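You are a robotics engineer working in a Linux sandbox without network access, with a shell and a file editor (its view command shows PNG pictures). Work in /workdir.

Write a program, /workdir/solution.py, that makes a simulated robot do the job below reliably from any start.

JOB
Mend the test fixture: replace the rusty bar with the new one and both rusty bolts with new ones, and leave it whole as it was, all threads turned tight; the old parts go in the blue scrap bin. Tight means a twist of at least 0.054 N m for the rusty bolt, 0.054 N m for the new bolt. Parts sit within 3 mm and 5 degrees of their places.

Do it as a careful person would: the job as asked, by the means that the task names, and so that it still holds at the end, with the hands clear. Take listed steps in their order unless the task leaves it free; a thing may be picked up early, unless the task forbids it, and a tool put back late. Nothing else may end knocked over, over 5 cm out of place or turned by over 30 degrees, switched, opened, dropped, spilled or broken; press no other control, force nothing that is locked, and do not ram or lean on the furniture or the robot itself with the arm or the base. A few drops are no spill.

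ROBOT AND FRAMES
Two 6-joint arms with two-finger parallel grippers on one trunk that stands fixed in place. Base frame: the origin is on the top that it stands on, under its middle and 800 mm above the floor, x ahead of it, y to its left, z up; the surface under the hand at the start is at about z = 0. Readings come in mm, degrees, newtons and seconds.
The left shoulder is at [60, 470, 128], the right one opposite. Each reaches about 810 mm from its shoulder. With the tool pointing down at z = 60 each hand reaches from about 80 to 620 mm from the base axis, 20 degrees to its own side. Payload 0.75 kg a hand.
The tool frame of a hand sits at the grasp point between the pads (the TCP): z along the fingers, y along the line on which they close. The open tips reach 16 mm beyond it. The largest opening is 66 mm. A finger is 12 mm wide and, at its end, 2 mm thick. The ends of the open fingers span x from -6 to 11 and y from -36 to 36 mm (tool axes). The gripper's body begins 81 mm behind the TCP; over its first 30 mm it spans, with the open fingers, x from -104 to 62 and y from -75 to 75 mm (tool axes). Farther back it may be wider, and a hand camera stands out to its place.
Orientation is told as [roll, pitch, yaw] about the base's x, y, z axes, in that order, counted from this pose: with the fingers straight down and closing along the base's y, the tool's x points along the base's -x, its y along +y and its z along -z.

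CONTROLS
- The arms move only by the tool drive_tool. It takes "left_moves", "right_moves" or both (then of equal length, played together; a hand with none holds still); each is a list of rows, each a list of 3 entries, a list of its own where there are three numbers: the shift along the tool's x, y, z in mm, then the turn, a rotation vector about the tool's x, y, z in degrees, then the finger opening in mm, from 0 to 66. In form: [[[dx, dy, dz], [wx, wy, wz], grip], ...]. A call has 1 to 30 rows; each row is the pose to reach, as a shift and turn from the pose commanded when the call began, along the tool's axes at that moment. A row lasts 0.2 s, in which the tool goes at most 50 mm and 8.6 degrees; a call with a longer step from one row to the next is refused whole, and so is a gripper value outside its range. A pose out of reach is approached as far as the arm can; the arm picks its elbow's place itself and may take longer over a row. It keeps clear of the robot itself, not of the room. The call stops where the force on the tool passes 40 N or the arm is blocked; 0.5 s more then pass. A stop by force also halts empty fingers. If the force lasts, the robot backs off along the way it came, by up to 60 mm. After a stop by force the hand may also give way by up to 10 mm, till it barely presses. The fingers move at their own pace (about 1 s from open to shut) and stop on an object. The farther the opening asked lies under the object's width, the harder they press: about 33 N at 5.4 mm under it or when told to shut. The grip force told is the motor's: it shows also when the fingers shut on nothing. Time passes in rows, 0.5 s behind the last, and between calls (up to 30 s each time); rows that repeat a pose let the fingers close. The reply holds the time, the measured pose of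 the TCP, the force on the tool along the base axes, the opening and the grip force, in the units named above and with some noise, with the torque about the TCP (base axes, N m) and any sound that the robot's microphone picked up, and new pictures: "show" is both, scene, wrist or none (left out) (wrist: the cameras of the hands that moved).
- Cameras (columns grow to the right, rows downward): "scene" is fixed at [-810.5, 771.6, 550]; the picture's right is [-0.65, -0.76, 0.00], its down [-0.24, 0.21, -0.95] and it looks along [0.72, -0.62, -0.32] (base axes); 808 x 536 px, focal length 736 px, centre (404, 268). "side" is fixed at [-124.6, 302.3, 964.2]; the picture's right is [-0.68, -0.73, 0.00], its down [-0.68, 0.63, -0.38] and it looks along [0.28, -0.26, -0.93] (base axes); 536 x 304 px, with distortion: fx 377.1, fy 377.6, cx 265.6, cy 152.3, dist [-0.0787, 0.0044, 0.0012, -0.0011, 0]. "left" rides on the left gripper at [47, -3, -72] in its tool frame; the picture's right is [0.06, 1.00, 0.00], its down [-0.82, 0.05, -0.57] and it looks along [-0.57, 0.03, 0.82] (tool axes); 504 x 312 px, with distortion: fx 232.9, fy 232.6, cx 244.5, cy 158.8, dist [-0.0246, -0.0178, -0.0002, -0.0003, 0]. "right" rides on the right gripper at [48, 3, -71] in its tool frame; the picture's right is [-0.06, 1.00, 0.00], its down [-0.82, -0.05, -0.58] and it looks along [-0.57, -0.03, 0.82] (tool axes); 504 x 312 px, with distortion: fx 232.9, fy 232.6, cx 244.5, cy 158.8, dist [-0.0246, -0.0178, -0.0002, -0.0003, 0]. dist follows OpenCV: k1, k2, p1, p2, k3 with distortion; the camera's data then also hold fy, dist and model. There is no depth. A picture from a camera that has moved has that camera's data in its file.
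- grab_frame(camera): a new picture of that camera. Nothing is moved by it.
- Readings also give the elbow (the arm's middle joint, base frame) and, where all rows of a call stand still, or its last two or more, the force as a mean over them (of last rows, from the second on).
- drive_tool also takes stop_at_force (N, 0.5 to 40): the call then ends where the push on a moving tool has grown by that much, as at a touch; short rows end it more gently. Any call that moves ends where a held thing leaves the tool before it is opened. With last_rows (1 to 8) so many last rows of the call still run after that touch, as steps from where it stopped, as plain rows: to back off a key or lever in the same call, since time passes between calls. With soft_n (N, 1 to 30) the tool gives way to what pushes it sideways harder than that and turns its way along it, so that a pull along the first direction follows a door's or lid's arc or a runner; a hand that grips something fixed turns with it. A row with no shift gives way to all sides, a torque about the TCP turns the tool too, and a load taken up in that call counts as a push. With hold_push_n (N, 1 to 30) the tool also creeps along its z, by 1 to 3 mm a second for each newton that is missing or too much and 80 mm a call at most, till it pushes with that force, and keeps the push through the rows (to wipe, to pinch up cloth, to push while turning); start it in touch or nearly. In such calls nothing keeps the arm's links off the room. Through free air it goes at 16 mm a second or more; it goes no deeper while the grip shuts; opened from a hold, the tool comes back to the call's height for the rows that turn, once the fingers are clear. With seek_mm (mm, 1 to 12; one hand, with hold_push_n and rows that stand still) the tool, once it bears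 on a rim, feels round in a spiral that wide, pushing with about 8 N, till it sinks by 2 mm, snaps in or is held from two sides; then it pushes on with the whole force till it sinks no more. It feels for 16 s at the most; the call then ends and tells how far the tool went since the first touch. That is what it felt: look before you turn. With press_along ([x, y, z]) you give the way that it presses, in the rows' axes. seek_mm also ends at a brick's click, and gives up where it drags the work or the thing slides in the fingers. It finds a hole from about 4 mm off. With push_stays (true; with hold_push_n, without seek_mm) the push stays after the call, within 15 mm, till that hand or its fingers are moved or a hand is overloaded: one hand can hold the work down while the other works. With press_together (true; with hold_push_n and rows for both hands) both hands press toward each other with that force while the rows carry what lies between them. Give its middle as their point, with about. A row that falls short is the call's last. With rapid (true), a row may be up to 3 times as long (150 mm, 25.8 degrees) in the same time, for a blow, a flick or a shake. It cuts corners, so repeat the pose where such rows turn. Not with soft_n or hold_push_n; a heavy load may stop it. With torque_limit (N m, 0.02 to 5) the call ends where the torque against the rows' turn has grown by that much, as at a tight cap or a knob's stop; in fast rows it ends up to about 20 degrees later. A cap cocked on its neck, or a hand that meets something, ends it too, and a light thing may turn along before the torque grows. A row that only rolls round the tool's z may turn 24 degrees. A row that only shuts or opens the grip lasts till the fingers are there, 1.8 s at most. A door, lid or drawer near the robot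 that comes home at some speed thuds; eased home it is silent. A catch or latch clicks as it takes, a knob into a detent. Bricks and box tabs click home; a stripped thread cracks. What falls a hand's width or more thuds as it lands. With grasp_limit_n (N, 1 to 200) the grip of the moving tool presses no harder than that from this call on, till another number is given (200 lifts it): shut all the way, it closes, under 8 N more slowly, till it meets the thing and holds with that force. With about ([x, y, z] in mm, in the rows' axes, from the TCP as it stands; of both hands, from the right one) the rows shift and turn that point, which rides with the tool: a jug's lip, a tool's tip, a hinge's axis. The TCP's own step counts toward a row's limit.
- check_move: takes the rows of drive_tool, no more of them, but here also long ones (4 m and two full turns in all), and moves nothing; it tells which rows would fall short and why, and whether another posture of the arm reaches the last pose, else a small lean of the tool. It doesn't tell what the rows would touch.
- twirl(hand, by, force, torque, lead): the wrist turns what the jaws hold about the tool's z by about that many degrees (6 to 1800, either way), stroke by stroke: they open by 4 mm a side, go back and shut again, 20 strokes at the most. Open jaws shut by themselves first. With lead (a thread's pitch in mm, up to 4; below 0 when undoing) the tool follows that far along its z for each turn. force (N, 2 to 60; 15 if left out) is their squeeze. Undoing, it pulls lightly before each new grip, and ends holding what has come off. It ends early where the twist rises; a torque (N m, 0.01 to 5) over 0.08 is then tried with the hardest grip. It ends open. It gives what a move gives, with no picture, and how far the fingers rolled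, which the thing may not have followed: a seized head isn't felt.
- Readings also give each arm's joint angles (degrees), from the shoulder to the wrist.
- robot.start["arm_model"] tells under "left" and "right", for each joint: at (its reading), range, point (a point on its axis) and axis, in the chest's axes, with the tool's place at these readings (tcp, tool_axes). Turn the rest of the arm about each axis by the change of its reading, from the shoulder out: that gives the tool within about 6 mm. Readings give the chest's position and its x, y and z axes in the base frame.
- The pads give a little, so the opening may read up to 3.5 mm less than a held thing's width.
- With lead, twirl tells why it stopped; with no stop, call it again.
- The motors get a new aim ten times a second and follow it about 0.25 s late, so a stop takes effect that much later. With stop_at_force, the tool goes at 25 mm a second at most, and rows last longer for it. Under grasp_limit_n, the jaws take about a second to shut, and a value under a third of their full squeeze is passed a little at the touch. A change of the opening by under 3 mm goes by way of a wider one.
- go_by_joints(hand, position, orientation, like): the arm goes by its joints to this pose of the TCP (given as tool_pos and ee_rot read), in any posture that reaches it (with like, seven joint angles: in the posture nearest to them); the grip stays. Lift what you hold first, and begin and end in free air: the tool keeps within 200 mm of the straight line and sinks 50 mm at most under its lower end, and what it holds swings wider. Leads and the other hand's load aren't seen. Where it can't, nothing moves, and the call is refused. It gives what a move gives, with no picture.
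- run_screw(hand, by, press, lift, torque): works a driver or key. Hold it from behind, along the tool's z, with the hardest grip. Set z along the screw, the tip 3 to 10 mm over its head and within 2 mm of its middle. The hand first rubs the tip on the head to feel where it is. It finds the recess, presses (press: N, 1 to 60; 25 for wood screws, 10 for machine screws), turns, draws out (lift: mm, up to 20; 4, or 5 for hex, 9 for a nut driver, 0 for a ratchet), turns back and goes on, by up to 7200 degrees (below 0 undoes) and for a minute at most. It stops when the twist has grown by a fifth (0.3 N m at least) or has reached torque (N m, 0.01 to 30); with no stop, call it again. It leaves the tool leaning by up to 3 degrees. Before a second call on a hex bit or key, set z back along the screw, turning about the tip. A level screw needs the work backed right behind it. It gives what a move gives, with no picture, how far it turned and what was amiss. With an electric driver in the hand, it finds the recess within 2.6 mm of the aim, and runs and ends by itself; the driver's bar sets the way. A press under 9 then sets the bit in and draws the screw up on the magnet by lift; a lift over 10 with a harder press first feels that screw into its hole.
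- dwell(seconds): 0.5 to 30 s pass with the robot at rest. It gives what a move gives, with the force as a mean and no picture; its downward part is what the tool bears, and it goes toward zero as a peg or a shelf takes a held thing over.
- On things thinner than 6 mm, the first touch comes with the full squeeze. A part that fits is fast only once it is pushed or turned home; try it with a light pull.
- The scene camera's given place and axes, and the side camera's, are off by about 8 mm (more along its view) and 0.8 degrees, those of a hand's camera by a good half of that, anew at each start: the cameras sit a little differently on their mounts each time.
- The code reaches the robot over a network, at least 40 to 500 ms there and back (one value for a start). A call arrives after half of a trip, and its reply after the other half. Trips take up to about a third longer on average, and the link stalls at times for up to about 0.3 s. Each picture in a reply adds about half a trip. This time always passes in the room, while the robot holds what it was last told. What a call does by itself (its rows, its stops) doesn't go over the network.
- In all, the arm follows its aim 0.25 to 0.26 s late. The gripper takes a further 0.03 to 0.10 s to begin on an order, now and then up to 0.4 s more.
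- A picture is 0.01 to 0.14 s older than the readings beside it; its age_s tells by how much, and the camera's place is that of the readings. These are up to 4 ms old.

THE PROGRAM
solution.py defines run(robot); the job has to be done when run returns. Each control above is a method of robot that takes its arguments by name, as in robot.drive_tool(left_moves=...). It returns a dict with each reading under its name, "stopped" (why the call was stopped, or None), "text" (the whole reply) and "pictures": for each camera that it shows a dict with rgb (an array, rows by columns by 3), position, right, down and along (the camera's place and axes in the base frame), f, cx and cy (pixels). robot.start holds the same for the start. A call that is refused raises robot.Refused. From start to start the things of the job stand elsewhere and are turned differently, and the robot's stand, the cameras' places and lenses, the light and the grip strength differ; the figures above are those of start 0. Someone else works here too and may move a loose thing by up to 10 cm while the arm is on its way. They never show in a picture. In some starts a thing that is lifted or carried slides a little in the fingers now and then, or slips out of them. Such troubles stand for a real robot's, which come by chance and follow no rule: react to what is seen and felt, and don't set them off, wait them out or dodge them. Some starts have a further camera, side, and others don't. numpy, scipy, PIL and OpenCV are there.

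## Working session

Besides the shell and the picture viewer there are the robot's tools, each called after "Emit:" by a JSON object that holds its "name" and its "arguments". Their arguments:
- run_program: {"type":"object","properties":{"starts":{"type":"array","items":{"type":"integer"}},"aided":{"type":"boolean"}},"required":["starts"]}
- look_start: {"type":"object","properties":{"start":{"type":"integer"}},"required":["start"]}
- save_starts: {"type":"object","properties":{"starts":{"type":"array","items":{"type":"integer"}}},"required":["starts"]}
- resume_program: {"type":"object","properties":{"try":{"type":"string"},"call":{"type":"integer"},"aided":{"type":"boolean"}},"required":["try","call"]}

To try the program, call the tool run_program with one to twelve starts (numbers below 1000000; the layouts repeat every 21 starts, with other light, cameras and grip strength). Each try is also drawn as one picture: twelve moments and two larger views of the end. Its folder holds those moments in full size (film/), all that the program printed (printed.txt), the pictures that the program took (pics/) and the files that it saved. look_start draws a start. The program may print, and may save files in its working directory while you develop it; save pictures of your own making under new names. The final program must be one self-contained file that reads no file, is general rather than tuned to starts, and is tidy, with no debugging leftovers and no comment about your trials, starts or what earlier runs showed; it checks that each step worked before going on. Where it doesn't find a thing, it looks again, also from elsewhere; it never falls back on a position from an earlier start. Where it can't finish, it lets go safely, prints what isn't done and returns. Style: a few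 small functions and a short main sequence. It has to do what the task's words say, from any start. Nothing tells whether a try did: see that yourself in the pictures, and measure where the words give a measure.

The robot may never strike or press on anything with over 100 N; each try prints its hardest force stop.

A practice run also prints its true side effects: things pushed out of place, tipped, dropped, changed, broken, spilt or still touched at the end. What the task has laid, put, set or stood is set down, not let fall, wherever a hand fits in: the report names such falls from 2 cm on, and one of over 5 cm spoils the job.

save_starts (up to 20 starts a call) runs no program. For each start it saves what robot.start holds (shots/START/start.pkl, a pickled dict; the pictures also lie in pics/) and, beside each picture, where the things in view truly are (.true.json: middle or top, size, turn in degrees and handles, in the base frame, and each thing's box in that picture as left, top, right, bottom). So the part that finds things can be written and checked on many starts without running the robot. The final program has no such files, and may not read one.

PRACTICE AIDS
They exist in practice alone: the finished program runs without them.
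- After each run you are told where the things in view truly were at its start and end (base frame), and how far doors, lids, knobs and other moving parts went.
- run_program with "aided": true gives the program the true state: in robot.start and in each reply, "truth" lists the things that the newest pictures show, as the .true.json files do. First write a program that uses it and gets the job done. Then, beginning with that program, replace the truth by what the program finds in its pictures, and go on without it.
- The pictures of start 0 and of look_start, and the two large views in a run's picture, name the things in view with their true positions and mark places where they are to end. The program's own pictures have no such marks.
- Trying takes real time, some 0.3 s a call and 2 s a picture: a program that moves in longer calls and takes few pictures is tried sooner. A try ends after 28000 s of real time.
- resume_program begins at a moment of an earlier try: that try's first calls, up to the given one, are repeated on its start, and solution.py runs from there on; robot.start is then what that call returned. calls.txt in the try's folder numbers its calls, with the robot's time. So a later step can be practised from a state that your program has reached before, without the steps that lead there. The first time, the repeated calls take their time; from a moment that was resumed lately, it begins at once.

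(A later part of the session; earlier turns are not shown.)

Emit:
{"name": "run_program", "arguments": {"starts": [14,15,16,17], "aided": true}}

```text
start 14: the program ran to its end; ended at 645 s after 291 calls; force stops 1, the hardest at 47 N; side effects: none; picture: runs/016_start14/film.png
truly, at the start (base frame, mm): new bar middle [199.0, 214.0, 13.0], turned -111.0 degrees; new bolt middle [52.0, 106.0, 28.0], turned -94.0 degrees; new bolt middle [132.0, 233.0, 20.0], turned -118.0 degrees; rusty bar middle [120.0, -70.0, 63.0], turned -90.0 degrees; rusty bolt middle [120.0, -42.0, 63.0], turned -90.0 degrees; rusty bolt middle [120.0, -98.0, 63.0], turned -90.0 degrees; blue scrap bin top [104.0, -259.0, 3.0], turned -82.0 degrees; fixture leaflet middle [364.0, 135.0, 133.0], turned -92.0 degrees; parts bin middle [432.0, -211.0, 38.0], turned -92.0 degrees; vise release button middle [515.0, -73.0, 48.0], slid to -0.0 (shut 0.0, open 6.0); vise handle middle [564.0, -186.0, 47.0], turned to 0.0 degrees (shut 0.0, open 360.0); test fixture middle [120.0, -70.0, 27.0], turned -90.0 degrees; vise jaw middle [564.0, -4.0, 33.0], slid to 61.6 (shut 0.0, open 97.0); blue scrap bin middle [104.0, -259.0, 38.0], turned -82.0 degrees; test block middle [563.0, 41.0, 43.0], turned -90.0 degrees; spares board middle [26.0, 153.0, 12.0], turned -69.0 degrees
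truly, at the end (base frame, mm): new bar middle [56.0, 157.0, 37.0], turned -90.0 degrees; new bolt middle [52.0, 105.0, 28.0], turned -94.0 degrees; new bolt middle [132.0, 233.0, 20.0], turned -118.0 degrees; rusty bar middle [114.0, -261.0, 16.0], turned -172.0 degrees; rusty bolt middle [76.0, -298.0, 23.0], turned -172.0 degrees; rusty bolt middle [67.0, -242.0, 23.0], turned 68.0 degrees; blue scrap bin top [104.0, -259.0, 3.0], turned -82.0 degrees; blue scrap bin middle [104.0, -259.0, 38.0], turned -82.0 degrees; spares board middle [27.0, 152.0, 12.0], turned -69.0 degrees; fixture leaflet middle [364.0, 135.0, 133.0], turned -92.0 degrees; test fixture middle [120.0, -70.0, 27.0], turned -90.0 degrees; test block middle [245.0, 590.0, 34.0], turned -102.0 degrees; parts bin middle [432.0, -211.0, 38.0], turned -92.0 degrees; test block middle [395.0, 610.0, 34.0], turned -82.0 degrees
truly, parts that move: vise release button slides from 0 (shut) to 6 (open) mm: -0 at the start, -0 to -0 on the way, -0 at the end; vise handle turns from 0 (shut) to 360 (open) degrees: 0 at the start, 0 to 0 on the way, 0 at the end; vise jaw slides from 0 (shut) to 97 (open) mm: 61.6 at the start, 61.6 to 61.6 on the way, 61.6 at the end; bench scale tare button slides from 0 (shut) to 2 (open) mm: -0 at the start, -0 to -0 on the way, -0 at the end
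90s call 36  Trouble: stopped in row 7 (right hand): the held thing left the tool; the commanded pose is now the measured one.
459s call 223  Trouble: there is no room for a look.
479s call 236  Trouble: there is no room for a look.
509s call 247  Trouble: there is no room for a look.
542s call 258  Trouble: there is no room for a look.
573s call 269  Trouble: there is no room for a look.
602s call 280  Trouble: there is no room for a look.
645s call 291  Not done: fitting the new bar, putting in new bolt 1, putting in new bolt 2, tightening new bolt 1, tightening new bolt 2.

start 15: the program ran to its end; ended at 653 s after 261 calls; force stops 0; side effects: none; picture: runs/016_start15/film.png
truly, at the start (base frame, mm): new bar middle [137.0, 258.0, 13.0], turned 175.0 degrees; new bolt middle [71.0, 132.0, 28.0], turned -145.0 degrees; new bolt middle [218.0, 72.0, 20.0], turned -23.0 degrees; rusty bar middle [120.0, -70.0, 63.0], turned -90.0 degrees; rusty bolt middle [120.0, -42.0, 63.0], turned -90.0 degrees; rusty bolt middle [120.0, -98.0, 63.0], turned -90.0 degrees; blue scrap bin top [125.0, -296.0, 3.0], turned -119.0 degrees; fixture leaflet middle [353.0, 82.0, 133.0], turned -87.0 degrees; parts bin middle [432.0, -211.0, 38.0], turned -92.0 degrees; test fixture middle [120.0, -70.0, 27.0], turned -90.0 degrees; blue scrap bin middle [125.0, -296.0, 38.0], turned -119.0 degrees; vise handle middle [564.0, -186.0, 47.0], turned to 0.0 degrees (shut 0.0, open 360.0); spares board middle [92.0, 140.0, 12.0], turned -102.0 degrees; vise jaw middle [564.0, -4.0, 33.0], slid to 61.6 (shut 0.0, open 97.0); test block middle [563.0, 41.0, 43.0], turned -90.0 degrees
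truly, at the end (base frame, mm): new bar middle [61.0, 258.0, 13.0], turned 90.0 degrees; new bolt middle [71.0, 132.0, 28.0], turned -145.0 degrees; new bolt middle [218.0, 72.0, 20.0], turned -23.0 degrees; rusty bar middle [132.0, -298.0, 16.0], turned -28.0 degrees; rusty bolt middle [79.0, -303.0, 23.0], turned 151.0 degrees; rusty bolt middle [106.0, -252.0, 23.0], turned -29.0 degrees; blue scrap bin top [125.0, -296.0, 3.0], turned -119.0 degrees; blue scrap bin middle [125.0, -296.0, 38.0], turned -119.0 degrees; spares board middle [92.0, 140.0, 12.0], turned -102.0 degrees; test fixture middle [120.0, -70.0, 27.0], turned -90.0 degrees; fixture leaflet middle [353.0, 82.0, 133.0], turned -87.0 degrees; test block middle [245.0, 590.0, 34.0], turned -102.0 degrees; parts bin middle [432.0, -211.0, 38.0], turned -92.0 degrees
truly, parts that move: vise handle turns from 0 (shut) to 360 (open) degrees: 0 at the start, 0 to 0 on the way, 0 at the end; vise jaw slides from 0 (shut) to 97 (open) mm: 61.6 at the start, 61.6 to 61.6 on the way, 61.6 at the end; bench scale tare button slides from 0 (shut) to 2 (open) mm: -0 at the start, -0 to -0 on the way, -0 at the end; vise release button slides from 0 (shut) to 6 (open) mm: -0 at the start, -0 to -0 on the way, -0 at the end
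445s call 192  Trouble: there is no room for a look.
465s call 205  Trouble: there is no room for a look.
498s call 216  Trouble: there is no room for a look.
532s call 227  Trouble: there is no room for a look.
567s call 238  Trouble: there is no room for a look.
604s call 249  Trouble: there is no room for a look.
653s call 261  Not done: fitting the new bar, putting in new bolt 1, putting in new bolt 2, tightening new bolt 1, tightening new bolt 2.

start 16: the program ran to its end; ended at 619 s after 252 calls; force stops 0; side effects: bar new is still touched; picture: runs/016_start16/film.png
truly, at the start (base frame, mm): new bar middle [100.0, 283.0, 13.0], turned -118.0 degrees; new bolt middle [225.0, 30.0, 20.0], turned 165.0 degrees; new bolt middle [229.0, 155.0, 20.0], turned 92.0 degrees; rusty bar middle [120.0, -70.0, 63.0], turned -90.0 degrees; rusty bolt middle [120.0, -42.0, 63.0], turned -90.0 degrees; rusty bolt middle [120.0, -98.0, 63.0], turned -90.0 degrees; blue scrap bin top [94.0, -278.0, 3.0], turned -117.0 degrees; fixture leaflet middle [385.0, 139.0, 133.0], turned -93.0 degrees; parts bin middle [432.0, -211.0, 38.0], turned -92.0 degrees; vise handle middle [564.0, -186.0, 47.0], turned to 0.0 degrees (shut 0.0, open 360.0); long bolt middle [555.0, 24.0, 89.0], turned -90.0 degrees; spares board middle [105.0, 118.0, 12.0], turned -97.0 degrees; test block middle [563.0, 41.0, 43.0], turned -90.0 degrees; blue scrap bin middle [93.0, -278.0, 38.0], turned -117.0 degrees; vise jaw middle [564.0, -4.0, 33.0], slid to 61.6 (shut 0.0, open 97.0); test fixture middle [120.0, -70.0, 27.0], turned -90.0 degrees
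truly, at the end (base frame, mm): new bar middle [61.0, 360.0, 99.0], turned -90.0 degrees; new bolt middle [225.0, 30.0, 20.0], turned 165.0 degrees; new bolt middle [229.0, 155.0, 20.0], turned 92.0 degrees; rusty bar middle [101.0, -282.0, 16.0], turned -27.0 degrees; rusty bolt middle [46.0, -287.0, 23.0], turned 153.0 degrees; rusty bolt middle [72.0, -233.0, 23.0], turned -27.0 degrees; blue scrap bin top [94.0, -278.0, 3.0], turned -117.0 degrees; blue scrap bin middle [93.0, -278.0, 38.0], turned -117.0 degrees; spares board middle [105.0, 118.0, 12.0], turned -97.0 degrees; test block middle [245.0, 590.0, 34.0], turned -102.0 degrees; test fixture middle [120.0, -70.0, 27.0], turned -90.0 degrees; parts bin middle [432.0, -211.0, 38.0], turned -92.0 degrees; fixture leaflet middle [385.0, 139.0, 133.0], turned -93.0 degrees; bench scale tare button middle [209.0, 723.0, 19.0], slid to -0.0 (shut 0.0, open 2.0); short bolt middle [390.0, 592.0, 70.0], turned -82.0 degrees; test block middle [395.0, 610.0, 34.0], turned -82.0 degrees
truly, parts that move: vise handle turns from 0 (shut) to 360 (open) degrees: 0 at the start, 0 to 0 on the way, 0 at the end; vise jaw slides from 0 (shut) to 97 (open) mm: 61.6 at the start, 61.6 to 61.6 on the way, 61.6 at the end; bench scale tare button slides from 0 (shut) to 2 (open) mm: -0 at the start, -0 to -0 on the way, -0 at the end; vise release button slides from 0 (shut) to 6 (open) mm: -0 at the start, -0 to -0 on the way, -0 at the end
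429s call 190  Trouble: there is no room for a look.
452s call 203  Trouble: there is no room for a look.
486s call 214  Trouble: there is no room for a look.
520s call 225  Trouble: there is no room for a look.
553s call 236  Trouble: there is no room for a look.
588s call 247  Trouble: there is no room for a look.
619s call 252  The hands could not be cleared: out of reach.
619s call 252  Not done: fitting the new bar, putting in new bolt 1, putting in new bolt 2, tightening new bolt 1, tightening new bolt 2.

start 17: the program ran to its end; ended at 1427 s after 683 calls; force stops 0; side effects: none; picture: runs/016_start17/film.png
truly, at the start (base frame, mm): new bar middle [220.0, 142.0, 13.0], turned 52.0 degrees; new bolt middle [86.0, 234.0, 20.0], turned 40.0 degrees; new bolt middle [148.0, 47.0, 20.0], turned 45.0 degrees; rusty bar middle [120.0, -70.0, 63.0], turned -90.0 degrees; rusty bolt middle [120.0, -42.0, 63.0], turned -90.0 degrees; rusty bolt middle [120.0, -98.0, 63.0], turned -90.0 degrees; blue scrap bin top [98.0, -241.0, 3.0], turned -103.0 degrees; fixture leaflet middle [380.0, 81.0, 133.0], turned -88.0 degrees; parts bin middle [432.0, -211.0, 38.0], turned -92.0 degrees; vise release button middle [515.0, -73.0, 48.0], slid to -0.0 (shut 0.0, open 6.0); vise handle middle [564.0, -186.0, 47.0], turned to 0.0 degrees (shut 0.0, open 360.0); blue scrap bin middle [98.0, -241.0, 38.0], turned -103.0 degrees; spares board middle [100.0, 130.0, 12.0], turned -90.0 degrees; test block middle [563.0, 41.0, 43.0], turned -90.0 degrees; vise jaw middle [564.0, -4.0, 33.0], slid to 61.6 (shut 0.0, open 97.0); test fixture middle [120.0, -70.0, 27.0], turned -90.0 degrees
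truly, at the end (base frame, mm): new bar middle [119.0, -73.0, 63.0], turned 90.0 degrees; new bolt middle [119.0, -100.0, 63.0], turned -31.0 degrees; new bolt middle [119.0, -44.0, 63.0], turned 5.0 degrees; rusty bar middle [103.0, -242.0, 16.0], turned -12.0 degrees; rusty bolt middle [52.0, -259.0, 23.0], turned 167.0 degrees; rusty bolt middle [65.0, -203.0, 23.0], turned 168.0 degrees; blue scrap bin top [98.0, -241.0, 3.0], turned -103.0 degrees; blue scrap bin middle [98.0, -241.0, 38.0], turned -103.0 degrees; spares board middle [100.0, 130.0, 12.0], turned -90.0 degrees; test fixture middle [119.0, -72.0, 27.0], turned -89.0 degrees; test block middle [245.0, 590.0, 34.0], turned -102.0 degrees; parts bin middle [432.0, -211.0, 38.0], turned -92.0 degrees; fixture leaflet middle [380.0, 81.0, 133.0], turned -88.0 degrees; short bolt middle [390.0, 592.0, 70.0], turned -82.0 degrees; test block middle [395.0, 610.0, 34.0], turned -82.0 degrees
truly, parts that move: vise release button slides from 0 (shut) to 6 (open) mm: -0 at the start, -0 to -0 on the way, -0 at the end; vise handle turns from 0 (shut) to 360 (open) degrees: 0 at the start, 0 to 0 on the way, 0 at the end; vise jaw slides from 0 (shut) to 97 (open) mm: 61.6 at the start, 61.6 to 61.6 on the way, 61.6 at the end
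571s call 288  Trouble: the fixture is not where it was.
620s call 307  Trouble: the fixture is not where it was.
669s call 326  Trouble: the fixture is not where it was.
719s call 345  Trouble: the fixture is not where it was.
797s call 377  Trouble: the new bolt is not where it was seen.
865s call 405  Trouble: the new bolt is not where it was seen.
1118s call 525  Trouble: the new bolt is not seen in its hole.
1171s call 552  Trouble: the fixture is not where it was.
1426s call 683  The fixture is mended.
```

```bash
cd /workdir && cut -c1-190 runs/016_start14/out.txt | head -120
```

```text
   0.0    0 > survey
  14.9   11     fixture 0.59 0.74 0.85* 0.35 0.86 0.73* 0.69* 0.61* 0.61* at [138.1 -64.1  -0. ] 2 0.0 T([120.0, -70.0, 27.0], -90.0, 0) [-0.8 -0.8  1.3 -3.5 -0.6  1.2]
  37.1   22     fixture 0.78 0.34 0.84* 0.32 0.84 0.64* 0.60* 0.57* 0.43 at [123.2 -68.2   0. ] 0 0.0 T([120.0, -70.0, 27.0], -90.0, 0) [ 1.4 -0.9  1.6 -5.6 -2.2 -3.5]
  37.1   22     located scrap bin at [ 107.  -257.5   -2. ] -80 0.0 T([104.0, -259.0, 38.0], -82.0, 0)
  37.1   22     located new bar at [200. 218.  13.] 160 0.0 T([199.0, 214.0, 13.0], -111.0, 0)
  37.1   22     located new bolt at [134.  237.5  35.5] 30 0.0 T([132.0, 233.0, 20.0], -118.0, 0)
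  37.1   22     located new bolt at [204.5 248.   33.5] -15 0.0 T([132.0, 233.0, 20.0], -118.0, 0)
  37.1   22 > scrap rusty bolt
  37.1   22 > unscrew rusty bolt
  37.1   22 > inspect right
  69.0   24     fit20 test fixture 0.79/142/1.4 d [ 0.6 -1.  -0.2] at [123.  -68.6  -0. ] -0 0.0 T([120.0, -70.0, 27.0], -90.0, 0)
  69.0   24     fit21 rusty bar 0.80/77/1.0 d [ 0.1 -1.2 -0.8] at [122.8 -70.1  63. ] -0 0.0 rel [-0.2 -1.5 63. ] [ 0. -0. -0.] T([120.0, -70.0, 63.0], -90.0, 0)
  69.0   24 > view_head right rusty bolt
  71.0   26     fit22 test fixture 0.66/196/1.6 d [ 0.3 -0.2 -0.3] at [123.1 -69.1  -0. ] -0 0.0 T([120.0, -70.0, 27.0], -90.0, 0)
  71.0   26 > wrench right rusty bolt 60 120
  73.4   27     settle 1 [-0.3 -0.3  0.1  0.1  0.   0.1]
  78.6   29     go [-2.6 -0.7  0.2 -0.1  0.1 -0. ] F [-1.7 -4.  -0.6] Tz -0.09 op 15.8
  79.6   30 < wrench 
  86.3   34     settle 3 [-0.7  0.2 -0.7 -0.2  0.  -0. ]
  89.5   36   ! ['stroke'] ['stopped in row 7 (right hand): the held thing left the tool; the commanded pose is now the measured one']
  89.5   36 PRINT Trouble: stopped in row 7 (right hand): the held thing left the tool; the commanded pose is now the measured one.
  89.5   36 > withdraw
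  93.7   39     go [ 5.3 -1.2  4.5  0.8 -0.1 -1.2] F [-1.5 -3.  -2.1] Tz 0.01 op 30.0
  93.7   39 > survey
 108.5   50     fixture 0.69 0.52 0.70* 0.39 0.69 0.69* 0.64* 0.67* 0.59* at [123.  -70.1  -0. ] -0 0.0 T([120.0, -70.0, 27.0], -90.0, 0) [ 1.  -1.2  0.9 -4.  -0.4  1.1]
 129.0   61     fixture 0.75* 0.39 0.71 0.41 0.62* 0.78 0.71* 0.57* 0.58* at [127.6 -71.8  -0. ] 0 0.0 T([120.0, -70.0, 27.0], -90.0, 0) [ 1.3 -0.9  0.3 -6.4 -0.3 -3.6]
 129.0   61     located scrap bin at [ 110. -265.    0.] -80 0.0 T([104.0, -259.0, 38.0], -82.0, 0)
 129.0   61     located new bar at [206. 218.  13.] 160 0.0 T([199.0, 214.0, 13.0], -111.0, 0)
 129.0   61     located new bolt at [138.5 237.5  35.5] 37 0.0 T([132.0, 233.0, 20.0], -118.0, 0)
 129.0   61     located new bolt at [ 167.  -202.    39.5] 30 0.0 T([52.0, 106.0, 28.0], -94.0, 0)
 129.0   61 > scrap rusty bolt
 129.0   61 > unscrew rusty bolt
 129.0   61 > inspect right
 156.7   63     fit41 test fixture 0.83/152/4.5 d [-0.2  1.7 -3.1] at [127.5 -72.    0. ] -0 0.0 T([120.0, -70.0, 27.0], -90.0, 0)
 156.7   63     fit42 rusty bar 0.76/65/0.8 d [0.2 0.8 0.5] at [127.2 -72.5  63. ] -0 0.0 rel [-0.3 -0.5 63. ] [ 0.   0.  -0.5] T([120.0, -70.0, 63.0], -90.0, 0)
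 156.7   63 > view_head right rusty bolt
 158.6   65     fit43 test fixture 0.76/205/4.3 d [ 1.2  0.1 -2.3] at [126.8 -72.9   0. ] 0 0.0 T([120.0, -70.0, 27.0], -90.0, 0)
 158.6   65 > wrench right rusty bolt 60 120
 161.1   66     settle 1 [ 0.   0.1  0.4 -0.1 -0.1  0. ]
 165.3   68     go [-1.9  0.4  0.6 -0.1 -0.1 -0. ] F [-1.6  1.6  0.5] Tz 0.0 op 16.0
 166.3   69 < wrench 
 170.3   71     settle 1 [-0.3  1.1  0.1 -0.1  0.  -0.2]
 174.1   73     stroke 4 [-0.8 -1.4  0.4] [16.6, 16.6] [-0. -1.  1.] 0.01
 180.6   76     stroke 3 [-1.2 -0.9  0.8] [16.3, 16.3] [ 0. -1.  4.] 0.03
 186.0   79     settle 2 [-0.4 -0.   0.8  0.1  0.1 -0.1]
 189.5   81     stroke 5 [-1.1 -1.   1.2] [16.5, 16.5] [-0. -1.  0.] -0.03
 193.7   83     settle 1 [-0.2 -0.3 -0.7 -0.2  0.  -0. ]
 197.4   85     stroke 4 [-1.3 -0.5 -0.1] [16.2, 16.2] [-2. -4.  1.] -0.02
 204.0   88     stroke 3 [-1.1 -0.9  0.4] [16.4, 16.4] [-1. -2.  0.] -0.04
 210.4   91     stroke 3 [-1.3 -0.8  1. ] [16.3, 16.3] [-2. -3.  2.] 0.01
 214.6   93     settle 1 [ 0.5 -0.2 -0.1  0.  -0.1 -0.8]
 218.5   95     stroke 4 [-1.5 -0.5  0.6] [16.2, 16.2] [-2. -4.  1.] 0.01
 224.8   98     stroke 3 [-1.4 -0.7  0.8] [16.3, 16.3] [-0. -2.  2.] -0.04
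 231.4  101     stroke 3 [-1.2 -1.1  1.3] [16.3, 16.3] [-2. -3.  1.] 0.03
 238.3  105     settle 3 [ 0.3  1.3  0.6  0.2 -0.1 -0.1]
 242.1  107     stroke 6 [-0.7 -1.4  1. ] [16.2, 16.3] [ 0. -2.  3.] 0.0
 248.2  110     stroke 3 [-0.8 -1.3  0.6] [16.5, 16.2] [-0. -2.  0.] -0.06
 248.2  110 > comes_out right rusty bolt
 252.4  112     settle 1 [-0.2 -0.   0.4 -0.1  0.1  0.3]
 255.9  114     go [-0.5  0.8  1.2  0.1 -0.1  0.3] F [0.4 3.8 0.8] Tz 0.0 op 16.2
 255.9  114 < comes_out True
 255.9  114 > take right rusty bolt 50
 259.8  116     go [ 0.8  0.1  0.1  0.1 -0.   0.1] F [ 1.1  3.7 -0.1] Tz 0.04 op 16.0
 262.6  118     fit44 scrap bin 0.56/102/1.0 d [-3.5 -2.  -0.9] at [ 111.4 -267.    -0. ] -82 0.0 T([104.0, -259.0, 38.0], -82.0, 0)
 262.6  118     fit45 rusty bolt 0.73/21/2.8 d [-0.1 -2.6  3.2] at [ 230.7 -270.5  184.2] 90 2.4 rel [ 4.3 -0.1 15.2] -1.9 T([227.0, -264.0, 172.0], -120.0, 2)
 262.6  118 > set_down rusty bolt scrap bin
 272.7  120     go [-0.2 -0.7  0.3  0.1  0.1 -0. ] F [ 0.   0.7 -0.6] Tz 0.03 op 16.0
 274.5  121     go [ 0.3 -0.7  0.8 -0.1 -0.1 -0. ] F [ 0.4 -1.5 -0.3] Tz -0.01 op 16.0
 277.1  123     go [ 0.2 -0.1  0.5  0.2 -0.  -0.2] F [ 0.   2.3 -1.2] Tz 0.02 op 22.8
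 278.9  125 > scrap rusty bolt
 278.9  125 > unscrew rusty bolt
 278.9  125 > inspect right
 285.7  127     fit46 test fixture 0.83/150/0.8 d [-0.3  0.3  0. ] at [126.6 -72.9   0. ] -0 0.0 T([120.0, -70.0, 27.0], -90.0, 0)
 285.7  127     fit47 rusty bar 0.89/103/0.4 d [-0.2 -0.1 -0.1] at [126.5 -73.5  63. ] -0 0.0 rel [-0.1 -0.7 63. ] [ 0.  -0.  -0.1] T([120.0, -70.0, 63.0], -90.0, 0)
 285.7  127 > view_head right rusty bolt
 289.4  130     fit48 test fixture 0.73/120/1.7 d [ 0.4 -1.6 -1.1] at [126.6 -73.2   0. ] 0 0.0 T([120.0, -70.0, 27.0], -90.0, 0)
 289.4  130 > wrench right rusty bolt 60 120
 294.6  133     settle 3 [ 0.1 -0.4 -0.5 -0.3  0.  -0.1]
 299.0  135     go [-0.6  0.1 -0.1  0.  -0.1  0.1] F [-0.9  1.9  0.4] Tz 0.0 op 16.0
 299.9  136 < wrench 
 303.9  138     settle 1 [-0.   0.3 -0.7 -0.   0.  -0.1]
 307.7  140     stroke 4 [-1.2  0.9 -0.2] [16.2, 16.2] [-0.  3. -1.] -0.06
 313.9  143     stroke 3 [-1.3  1.4  0.5] [16.1, 16.1] [-1.  2. -1.] -0.03
 320.4  146     stroke 3 [-0.9  0.6  1.1] [16.3, 16.3] [-1.  0. -1.] -0.01
 324.4  148     settle 1 [ 0.2  0.7  0.8  0.   0.  -0.2]
 328.1  150     stroke 4 [-0.9  0.1  0.8] [16.1, 16.1] [-0.  2. -0.] 0.01
 334.7  153     stroke 3 [-0.9  0.4  1.5] [16.6, 16.6] [-1.  2.  1.] -0.04
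 341.6  157     settle 3 [-0.  -1.4  0.1 -0.   0.1  0.2]
 345.4  159     stroke 6 [-2.4  1.6  0.9] [16.1, 16.3] [-2.  2. -0.] -0.02
 349.7  161     settle 1 [-0.1 -0.5  0.1 -0.1  0.   0. ]
 353.3  163     stroke 4 [-1.7  0.8  0.3] [16.5, 16.5] [-1.  2. -0.] -0.04
 359.9  166     stroke 3 [-1.9  0.5  1. ] [16.0, 16.0] [-1.  1. -1.] -0.05
 366.2  169     stroke 3 [-1.6 -0.1  0.7] [16.4, 16.4] [0. 1. 0.] -0.02
 372.6  172     stroke 3 [-1.4 -0.1  1.1] [16.4, 16.1] [-2.  0.  1.] -0.03
 376.8  174     settle 1 [ 0.3 -0.3  0.8  0.1 -0.  -0.1]
 380.4  176     stroke 4 [-1.7  0.7  1.3] [16.2, 16.2] [-1. -2. -0.] -0.01
 380.4  176 > comes_out right rusty bolt
 384.6  178     settle 1 [ 0.7  1.  -0.1 -0.  -0.  -0. ]
 388.2  180     go [-0.1  0.7  0.2  0.1 -0.   0.4] F [ 0.3  2.7 -1.2] Tz -0.03 op 16.5
 388.2  180 < comes_out True
 388.2  180 > take right rusty bolt 50
 391.9  182     go [ 0.3  0.5  0.3  0.  -0.  -0.2] F [ 1.   2.1 -2.2] Tz 0.02 op 15.9
 395.2  184     poor49 scrap bin 0.48/93/0.5
 395.2  184     fit49 scrap bin 0.48/93/0.5 d [-1.9  0.6  0.6] at [ 112.1 -266.7   -0. ] -82 0.0 T([104.0, -259.0, 38.0], -82.0, 0)
 395.2  184     fit50 rusty bolt 0.68/22/2.8 d [-0.1 -2.8  3.1] at [ 233.4 -273.4  185.2] 90 1.6 rel [ 4.6 -0.2 15.1] -1.2 T([229.0, -268.0, 174.0], 180.0, 2)
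 395.2  184 > set_down rusty bolt scrap bin
 400.9  186     go [-0.1  0.   0.4  0.1 -0.  -0.1] F [-0.1  0.8 -1. ] Tz -0.02 op 15.9
 402.6  187     go [ 0.3  0.1  0.1  0.   0.1 -0.2] F [ 0.9  0.2 -1.7] Tz 0.0 op 15.9
 405.2  189     go [-0.2  0.3  0.9  0.2 -0.   0.2] F [-0.5  1.3 -0.3] Tz 0.0 op 22.9
 407.0  191 > scrap rusty bar
 407.0  191 > pick rusty bar
 407.0  191     plan right 90 0
 407.0  191 > inspect right
 410.0  193     fit51 test fixture 0.86/156/1.0 d [1.  0.5 1. ] at [126.4 -73.2   0. ] 0 0.0 T([120.0, -70.0, 27.0], -90.0, 0)
 410.0  193     fit52 rusty bar 0.91/133/0.5 d [-0.4 -0.4 -0.3] at [126.7 -74.4  63. ] 0 0.0 rel [ 0.2 -1.2 63. ] [ 0. -0.  0.] T([120.0, -71.0, 63.0], -90.0, 0)
 413.4  196     fit53 test fixture 0.86/216/1.7 d [ 0.6 -0.4 -1.1] at [126.3 -73.4   0. ] 0 0.0 T([120.0, -70.0, 27.0], -90.0, 0)
 416.6  198     settle 1 [ 0.4  0.3  0.3  0.  -0.  -0. ]
 416.6  198 > take right rusty bar 35
 419.9  200     go [ 0.3 -0.3 -2.6 -0.2 -0.1 -0.2] F [ 0.6  2.6 -3.5] Tz 0.0 op 25.7
 424.6  203     poor54 scrap bin 0.50/100/2.4
```

```bash
cd /workdir && wc -l src/* dev/*.py && cat src/a_geom.py src/b_models.py
```

```text
   151 src/a_geom.py
    51 src/b_models.py
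   156 src/c_view.py
    83 src/d_belief.py
   197 src/e_arm.py
    90 src/f_plan.py
   103 src/g_bench.py
   109 src/g_find.py
   183 src/h_job.py
   148 src/i_bolts.py
    56 src/j_main.py
    76 dev/arm0.py
    31 dev/base.py
    15 dev/crop.py
    15 dev/e1.py
    30 dev/e2.py
    14 dev/e3.py
    17 dev/e4.py
    13 dev/e5.py
    27 dev/e6.py
    17 dev/e7.py
    38 dev/e8.py
    34 dev/e9.py
    45 dev/fit0.py
    78 dev/harness.py
   118 dev/lab.py
    23 dev/lib.py
     5 dev/mk.py
    15 dev/mont.py
     9 dev/mp.py
    16 dev/sel.py
     7 dev/summ.py
    16 dev/t1.py
     6 dev/t10.py
     9 dev/t11.py
    46 dev/t12.py
    12 dev/t13.py
     5 dev/t14.py
    16 dev/t15.py
     9 dev/t16.py
    11 dev/t17.py
    25 dev/t18.py
    30 dev/t19.py
    63 dev/t2.py
     4 dev/t20.py
    10 dev/t21.py
     7 dev/t22.py
    12 dev/t23.py
    17 dev/t24.py
     9 dev/t25.py
     4 dev/t26.py
     6 dev/t27.py
     9 dev/t28.py
     7 dev/t29.py
    15 dev/t3.py
    13 dev/t30.py
    16 dev/t31.py
    19 dev/t32.py
    63 dev/t4.py
    54 dev/t5.py
    24 dev/t6.py
    18 dev/t7.py
    14 dev/t8.py
     8 dev/t9.py
    14 dev/vis0.py
  2561 total
import copy
import functools
import itertools
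from types import SimpleNamespace

import cv2
import numpy as np
from scipy import ndimage
from scipy.spatial import ConvexHull
from scipy.spatial.transform import Rotation

# ---------------------------------------------------------------- poses

UP = np.array([0.0, 0.0, 1.0])
DOWN_POSE = np.diag([-1.0, 1.0, -1.0])
inv, norm = np.linalg.inv, np.linalg.norm


def unit(v):
    return v / norm(v, axis=-1, keepdims=True)


def rot(vector):
    """Rotation matrix of a rotation vector in degrees."""
    return cv2.Rodrigues(np.radians(np.array(vector, float)))[0]


def rotvec(R):
    return Rotation.from_matrix(R[:3, :3]).as_rotvec(degrees=True)


def pose(p=(0, 0, 0), R=np.eye(3)):
    T = np.eye(4)
    T[:3, :3], T[:3, 3] = R, p
    return T


def flat(x, y, z, yaw):
    return pose((x, y, z), rot((0, 0, yaw)))


def raised(T, height):
    return pose((0, 0, height)) @ T


def facing(yaw, pitch=0):
    """The tool's orientation with its camera looking toward yaw, the fingers leaning that way by pitch."""
    return rot((0, 0, yaw)) @ rot((0, -pitch, 0)) @ DOWN_POSE


def nudge(T, v):
    """T shifted by v[:3] and turned in place by v[3:], both in its parent's axes."""
    return pose(T[:3, 3] + v[:3], rot(v[3:6]) @ T[:3, :3])


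def grid(x=(0,), y=(0,), z=(0,), pitch=(0,), yaw=(0,)):
    """Nudges by all these shifts and turns."""
    return np.array(list(itertools.product(x, y, z, (0,), pitch, yaw)), float)


def steps(reach, step):
    return np.linspace(-reach, reach, 2 * round(reach / step) + 1)


def around(reach, yaw=(0,)):
    return grid(steps(reach, 1.5), steps(reach, 1.5), yaw=yaw)


def gap(A, B):
    """The nudge that takes B to A."""
    return np.r_[A[:3, 3] - B[:3, 3], rotvec(A[:3, :3] @ B[:3, :3].T)]


def apply(T, X):
    return np.asarray(X, float) @ T[:3, :3].T + T[:3, 3]


def heading(v):
    return np.degrees(np.arctan2(v[1], v[0]))


def ramp(x, low, high):
    return np.clip((x - low) / (high - low), 0, 1)


def wrap(angle, period=360):
    return (angle + period / 2) % period - period / 2


def angle_between(a, b):
    return np.degrees(np.arccos(np.clip(unit(a) @ unit(b), -1, 1)))


# ---------------------------------------------------------------- shapes

class Solid:
    """A convex piece of a thing; its kind tells how its outline looks."""

    def __init__(self, points, kind):
        self.points, self.kind = np.asarray(points, float), kind
        hull = ConvexHull(self.points)
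        self.faces, self.middle = hull.equations, self.points.mean(0)
        self.planes = np.unique(hull.equations.round(6), axis=0)
        face, corner = np.nonzero(hull.neighbors > np.arange(len(self.faces))[:, None])
        self.sides = np.c_[face, hull.neighbors[face, corner]]
        self.ends = self.points[np.c_[hull.simplices[face, (corner + 1) % 3],
                                      hull.simplices[face, (corner + 2) % 3]]]

    def moved(self, T):
        other = copy.copy(self)
        other.points, other.middle, other.ends = (apply(T, X) for X in (self.points, self.middle, self.ends))
        other.faces, other.planes = self.faces @ inv(T), self.planes @ inv(T)
        return other

    def hit(self, eye, rays):
        """How far along each ray the piece is met; inf where it is missed."""
        slope = rays @ self.planes[:, :3].T
        t = -(self.planes[:, :3] @ eye + self.planes[:, 3]) / np.where(slope == 0, 1e-12, slope)
        near, far = np.where(slope < 0, t, 0).max(1), np.where(slope >= 0, t, np.inf).min(1)
        return np.where(near < far, near, np.inf)

    def rim(self, eye, step):
        """Points on the outline seen from eye, each with its way along and its way out."""
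        front = self.faces[:, :3] @ eye + self.faces[:, 3] > 0
        a, b = self.ends[front[self.sides[:, 0]] != front[self.sides[:, 1]]].transpose(1, 0, 2)
        count = np.maximum(1, np.round(norm(np.cross(b - a, unit(a - eye)), axis=1) / step)).astype(int)
        edge = np.repeat(np.arange(len(a)), count)
        share = (np.arange(len(edge)) - (np.cumsum(count) - count)[edge] + 0.5) / count[edge]
        X, along = a[edge] + (b - a)[edge] * share[:, None], unit(b - a)[edge]
        out = unit(np.cross(along, X - eye))
        return X, along, out * np.sign(((X - self.middle) * out).sum(1))[:, None]

    def depth(self, X):
        """How deep each point lies inside; below zero it is outside."""
        return -(X @ self.planes[:, :3].T + self.planes[:, 3]).max(-1)

    def wire(self):
        """Points along the edges."""
        return np.linspace(self.ends[:, 0], self.ends[:, 1], 7).reshape(-1, 3)


def block(half_x, half_y, z0, z1, kind, x=0, y=0, bevel=0):
    half, middle = np.array([half_x, half_y, (z1 - z0) / 2]), (x, y, (z0 + z1) / 2)
    corners = [middle + (half - cut) * signs for signs in itertools.product((-1, 1), repeat=3) for cut in bevel * (1 - np.eye(3))]
    return Solid(np.unique(corners, axis=0), kind)


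def post(radius, z0, z1, kind, x=0, y=0, sides=16):
    a = np.arange(sides) * 2 * np.pi / sides
    return Solid([(x + radius * c, y + radius * s, z) for c, s in zip(np.cos(a), np.sin(a))
                  for z in (z0, z1)], kind)
# ---------------------------------------------------------------- the parts, each in its own frame

HOLES = (-28, 28)
SEAT = flat(0, 0, 63, 0)     # the bar's place on the fixture
BAR_HALF = 13                # from the bar's middle to its foot and to the tops of its bosses
HOME, LOOSE = 79.5, 87      # the height of a head's middle with the bolt screwed home, and with it just stuck in
TIP, HEAD = 37.5, 3.5        # from the middle of a bolt's head to its tip and to the head's faces
PAD = np.array([4, 0, 11])   # where the pads bear, in the tool's frame

FIXTURE = [block(45, 85, 0, 16, "plate"), block(22.5, 52, 16, 50, "dark")]
FIXTURE += [block(17, 3.5, 50, 54, "dark", 0, y) for y in (-47, 47)]
FIXTURE += [post(8, 50, 50.1, "insert", 0, y) for y in HOLES]
FIXTURE += [post(2.3, 22.2, 22.3, "socket", x, y, 8) for x in (-32.2, 32.2) for y in (-70.8, 70.8)]
BIN = [Solid([(x, y, z) for x in (-52, 52) for y, z in ((-61, 0), (57, 0), (-69, 31), (-58, 76), (59, 76))], "blue"),
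       block(52.5, 6, 64, 76, "blue", 0, 63.5)]
BIN_WALLS = [block(1, 58, 0, 76, "", x) for x in (-51, 51)] + [block(51, 1, 0, 76, "", 0, 57), block(51, 3, 0, 32, "", 0, -64)]
WORK_AREA = block(100, 350, -1, 0, "bench", 120)
TRUNK = [post(48, 0, 105, "trunk"), Solid([*post(26, 105, 106, "").points, *block(60, 90, 500, 501, "", -90).points], "trunk")]
SURROUNDINGS = TRUNK + [block(900, 900, -50, 0, "bench"),
                        Solid([(x, y, z) for y in (-130, 500) for x, z in ((245, 0), (410, 265), (450, 0))], "far side")]


def bar_shape(kind):
    return ([block(13, 42, -BAR_HALF, 1, kind, bevel=0.7)] + [post(8, 1, BAR_HALF, kind, 0, y) for y in HOLES]
            + [post(5.5, BAR_HALF, BAR_HALF + 0.1, "socket", 0, y, 12) for y in HOLES])


def bolt_shape(kind):
    return [post(5, -TIP, -HEAD, kind), post(9.81, -HEAD, HEAD, kind, sides=6)]


def both_fingers(opening, *parts):
    return [Solid((np.array(part) + (0, opening / 2, 0)) * (1, side, 1), "dark") for part in parts for side in (-1, 1)]


def fingers(opening):
    """The fingers as their own hand's camera sees them: the two ends, then the two roots."""
    return both_fingers(
        opening,
        [(9.2, 0, 17), (9.2, 1, 17.2), (-0.6, 0, 16.2), (-0.6, 2, 16), (16.4, 17.8, -20), (16, 3.5, -20),
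         (-17.6, 4.6, -30), (-17, 20, -30)],
        [(17, 3.5, -20), (-17.6, 4.6, -30), (22, 22, -22), (22, 60, -30), (-17, 60, -30), (27, 5, -45),
         (27, 60, -45), (-26, 6, -55), (-26, 60, -55), (20, 5, -62), (20, 60, -62)])


def hand(opening):
    """The room that the whole hand takes up."""
    finger = [(x, y, z) for xs, ys, z in (((-1, 9), (0, 2), 17), ((-27, 26), (0, 36), -62)) for x in xs for y in ys]
    mount = [(x, y, z) for x, z in ((-30, -95), (-104, -100), (-118, -125), (-100, -150), (30, -200)) for y in (-27, 27)]
    return both_fingers(opening, finger) + [block(32, 73, -111, -62, "hand"), block(20, 22, -100, -62, "hand", 42),
                                            Solid(mount, "hand")]
```

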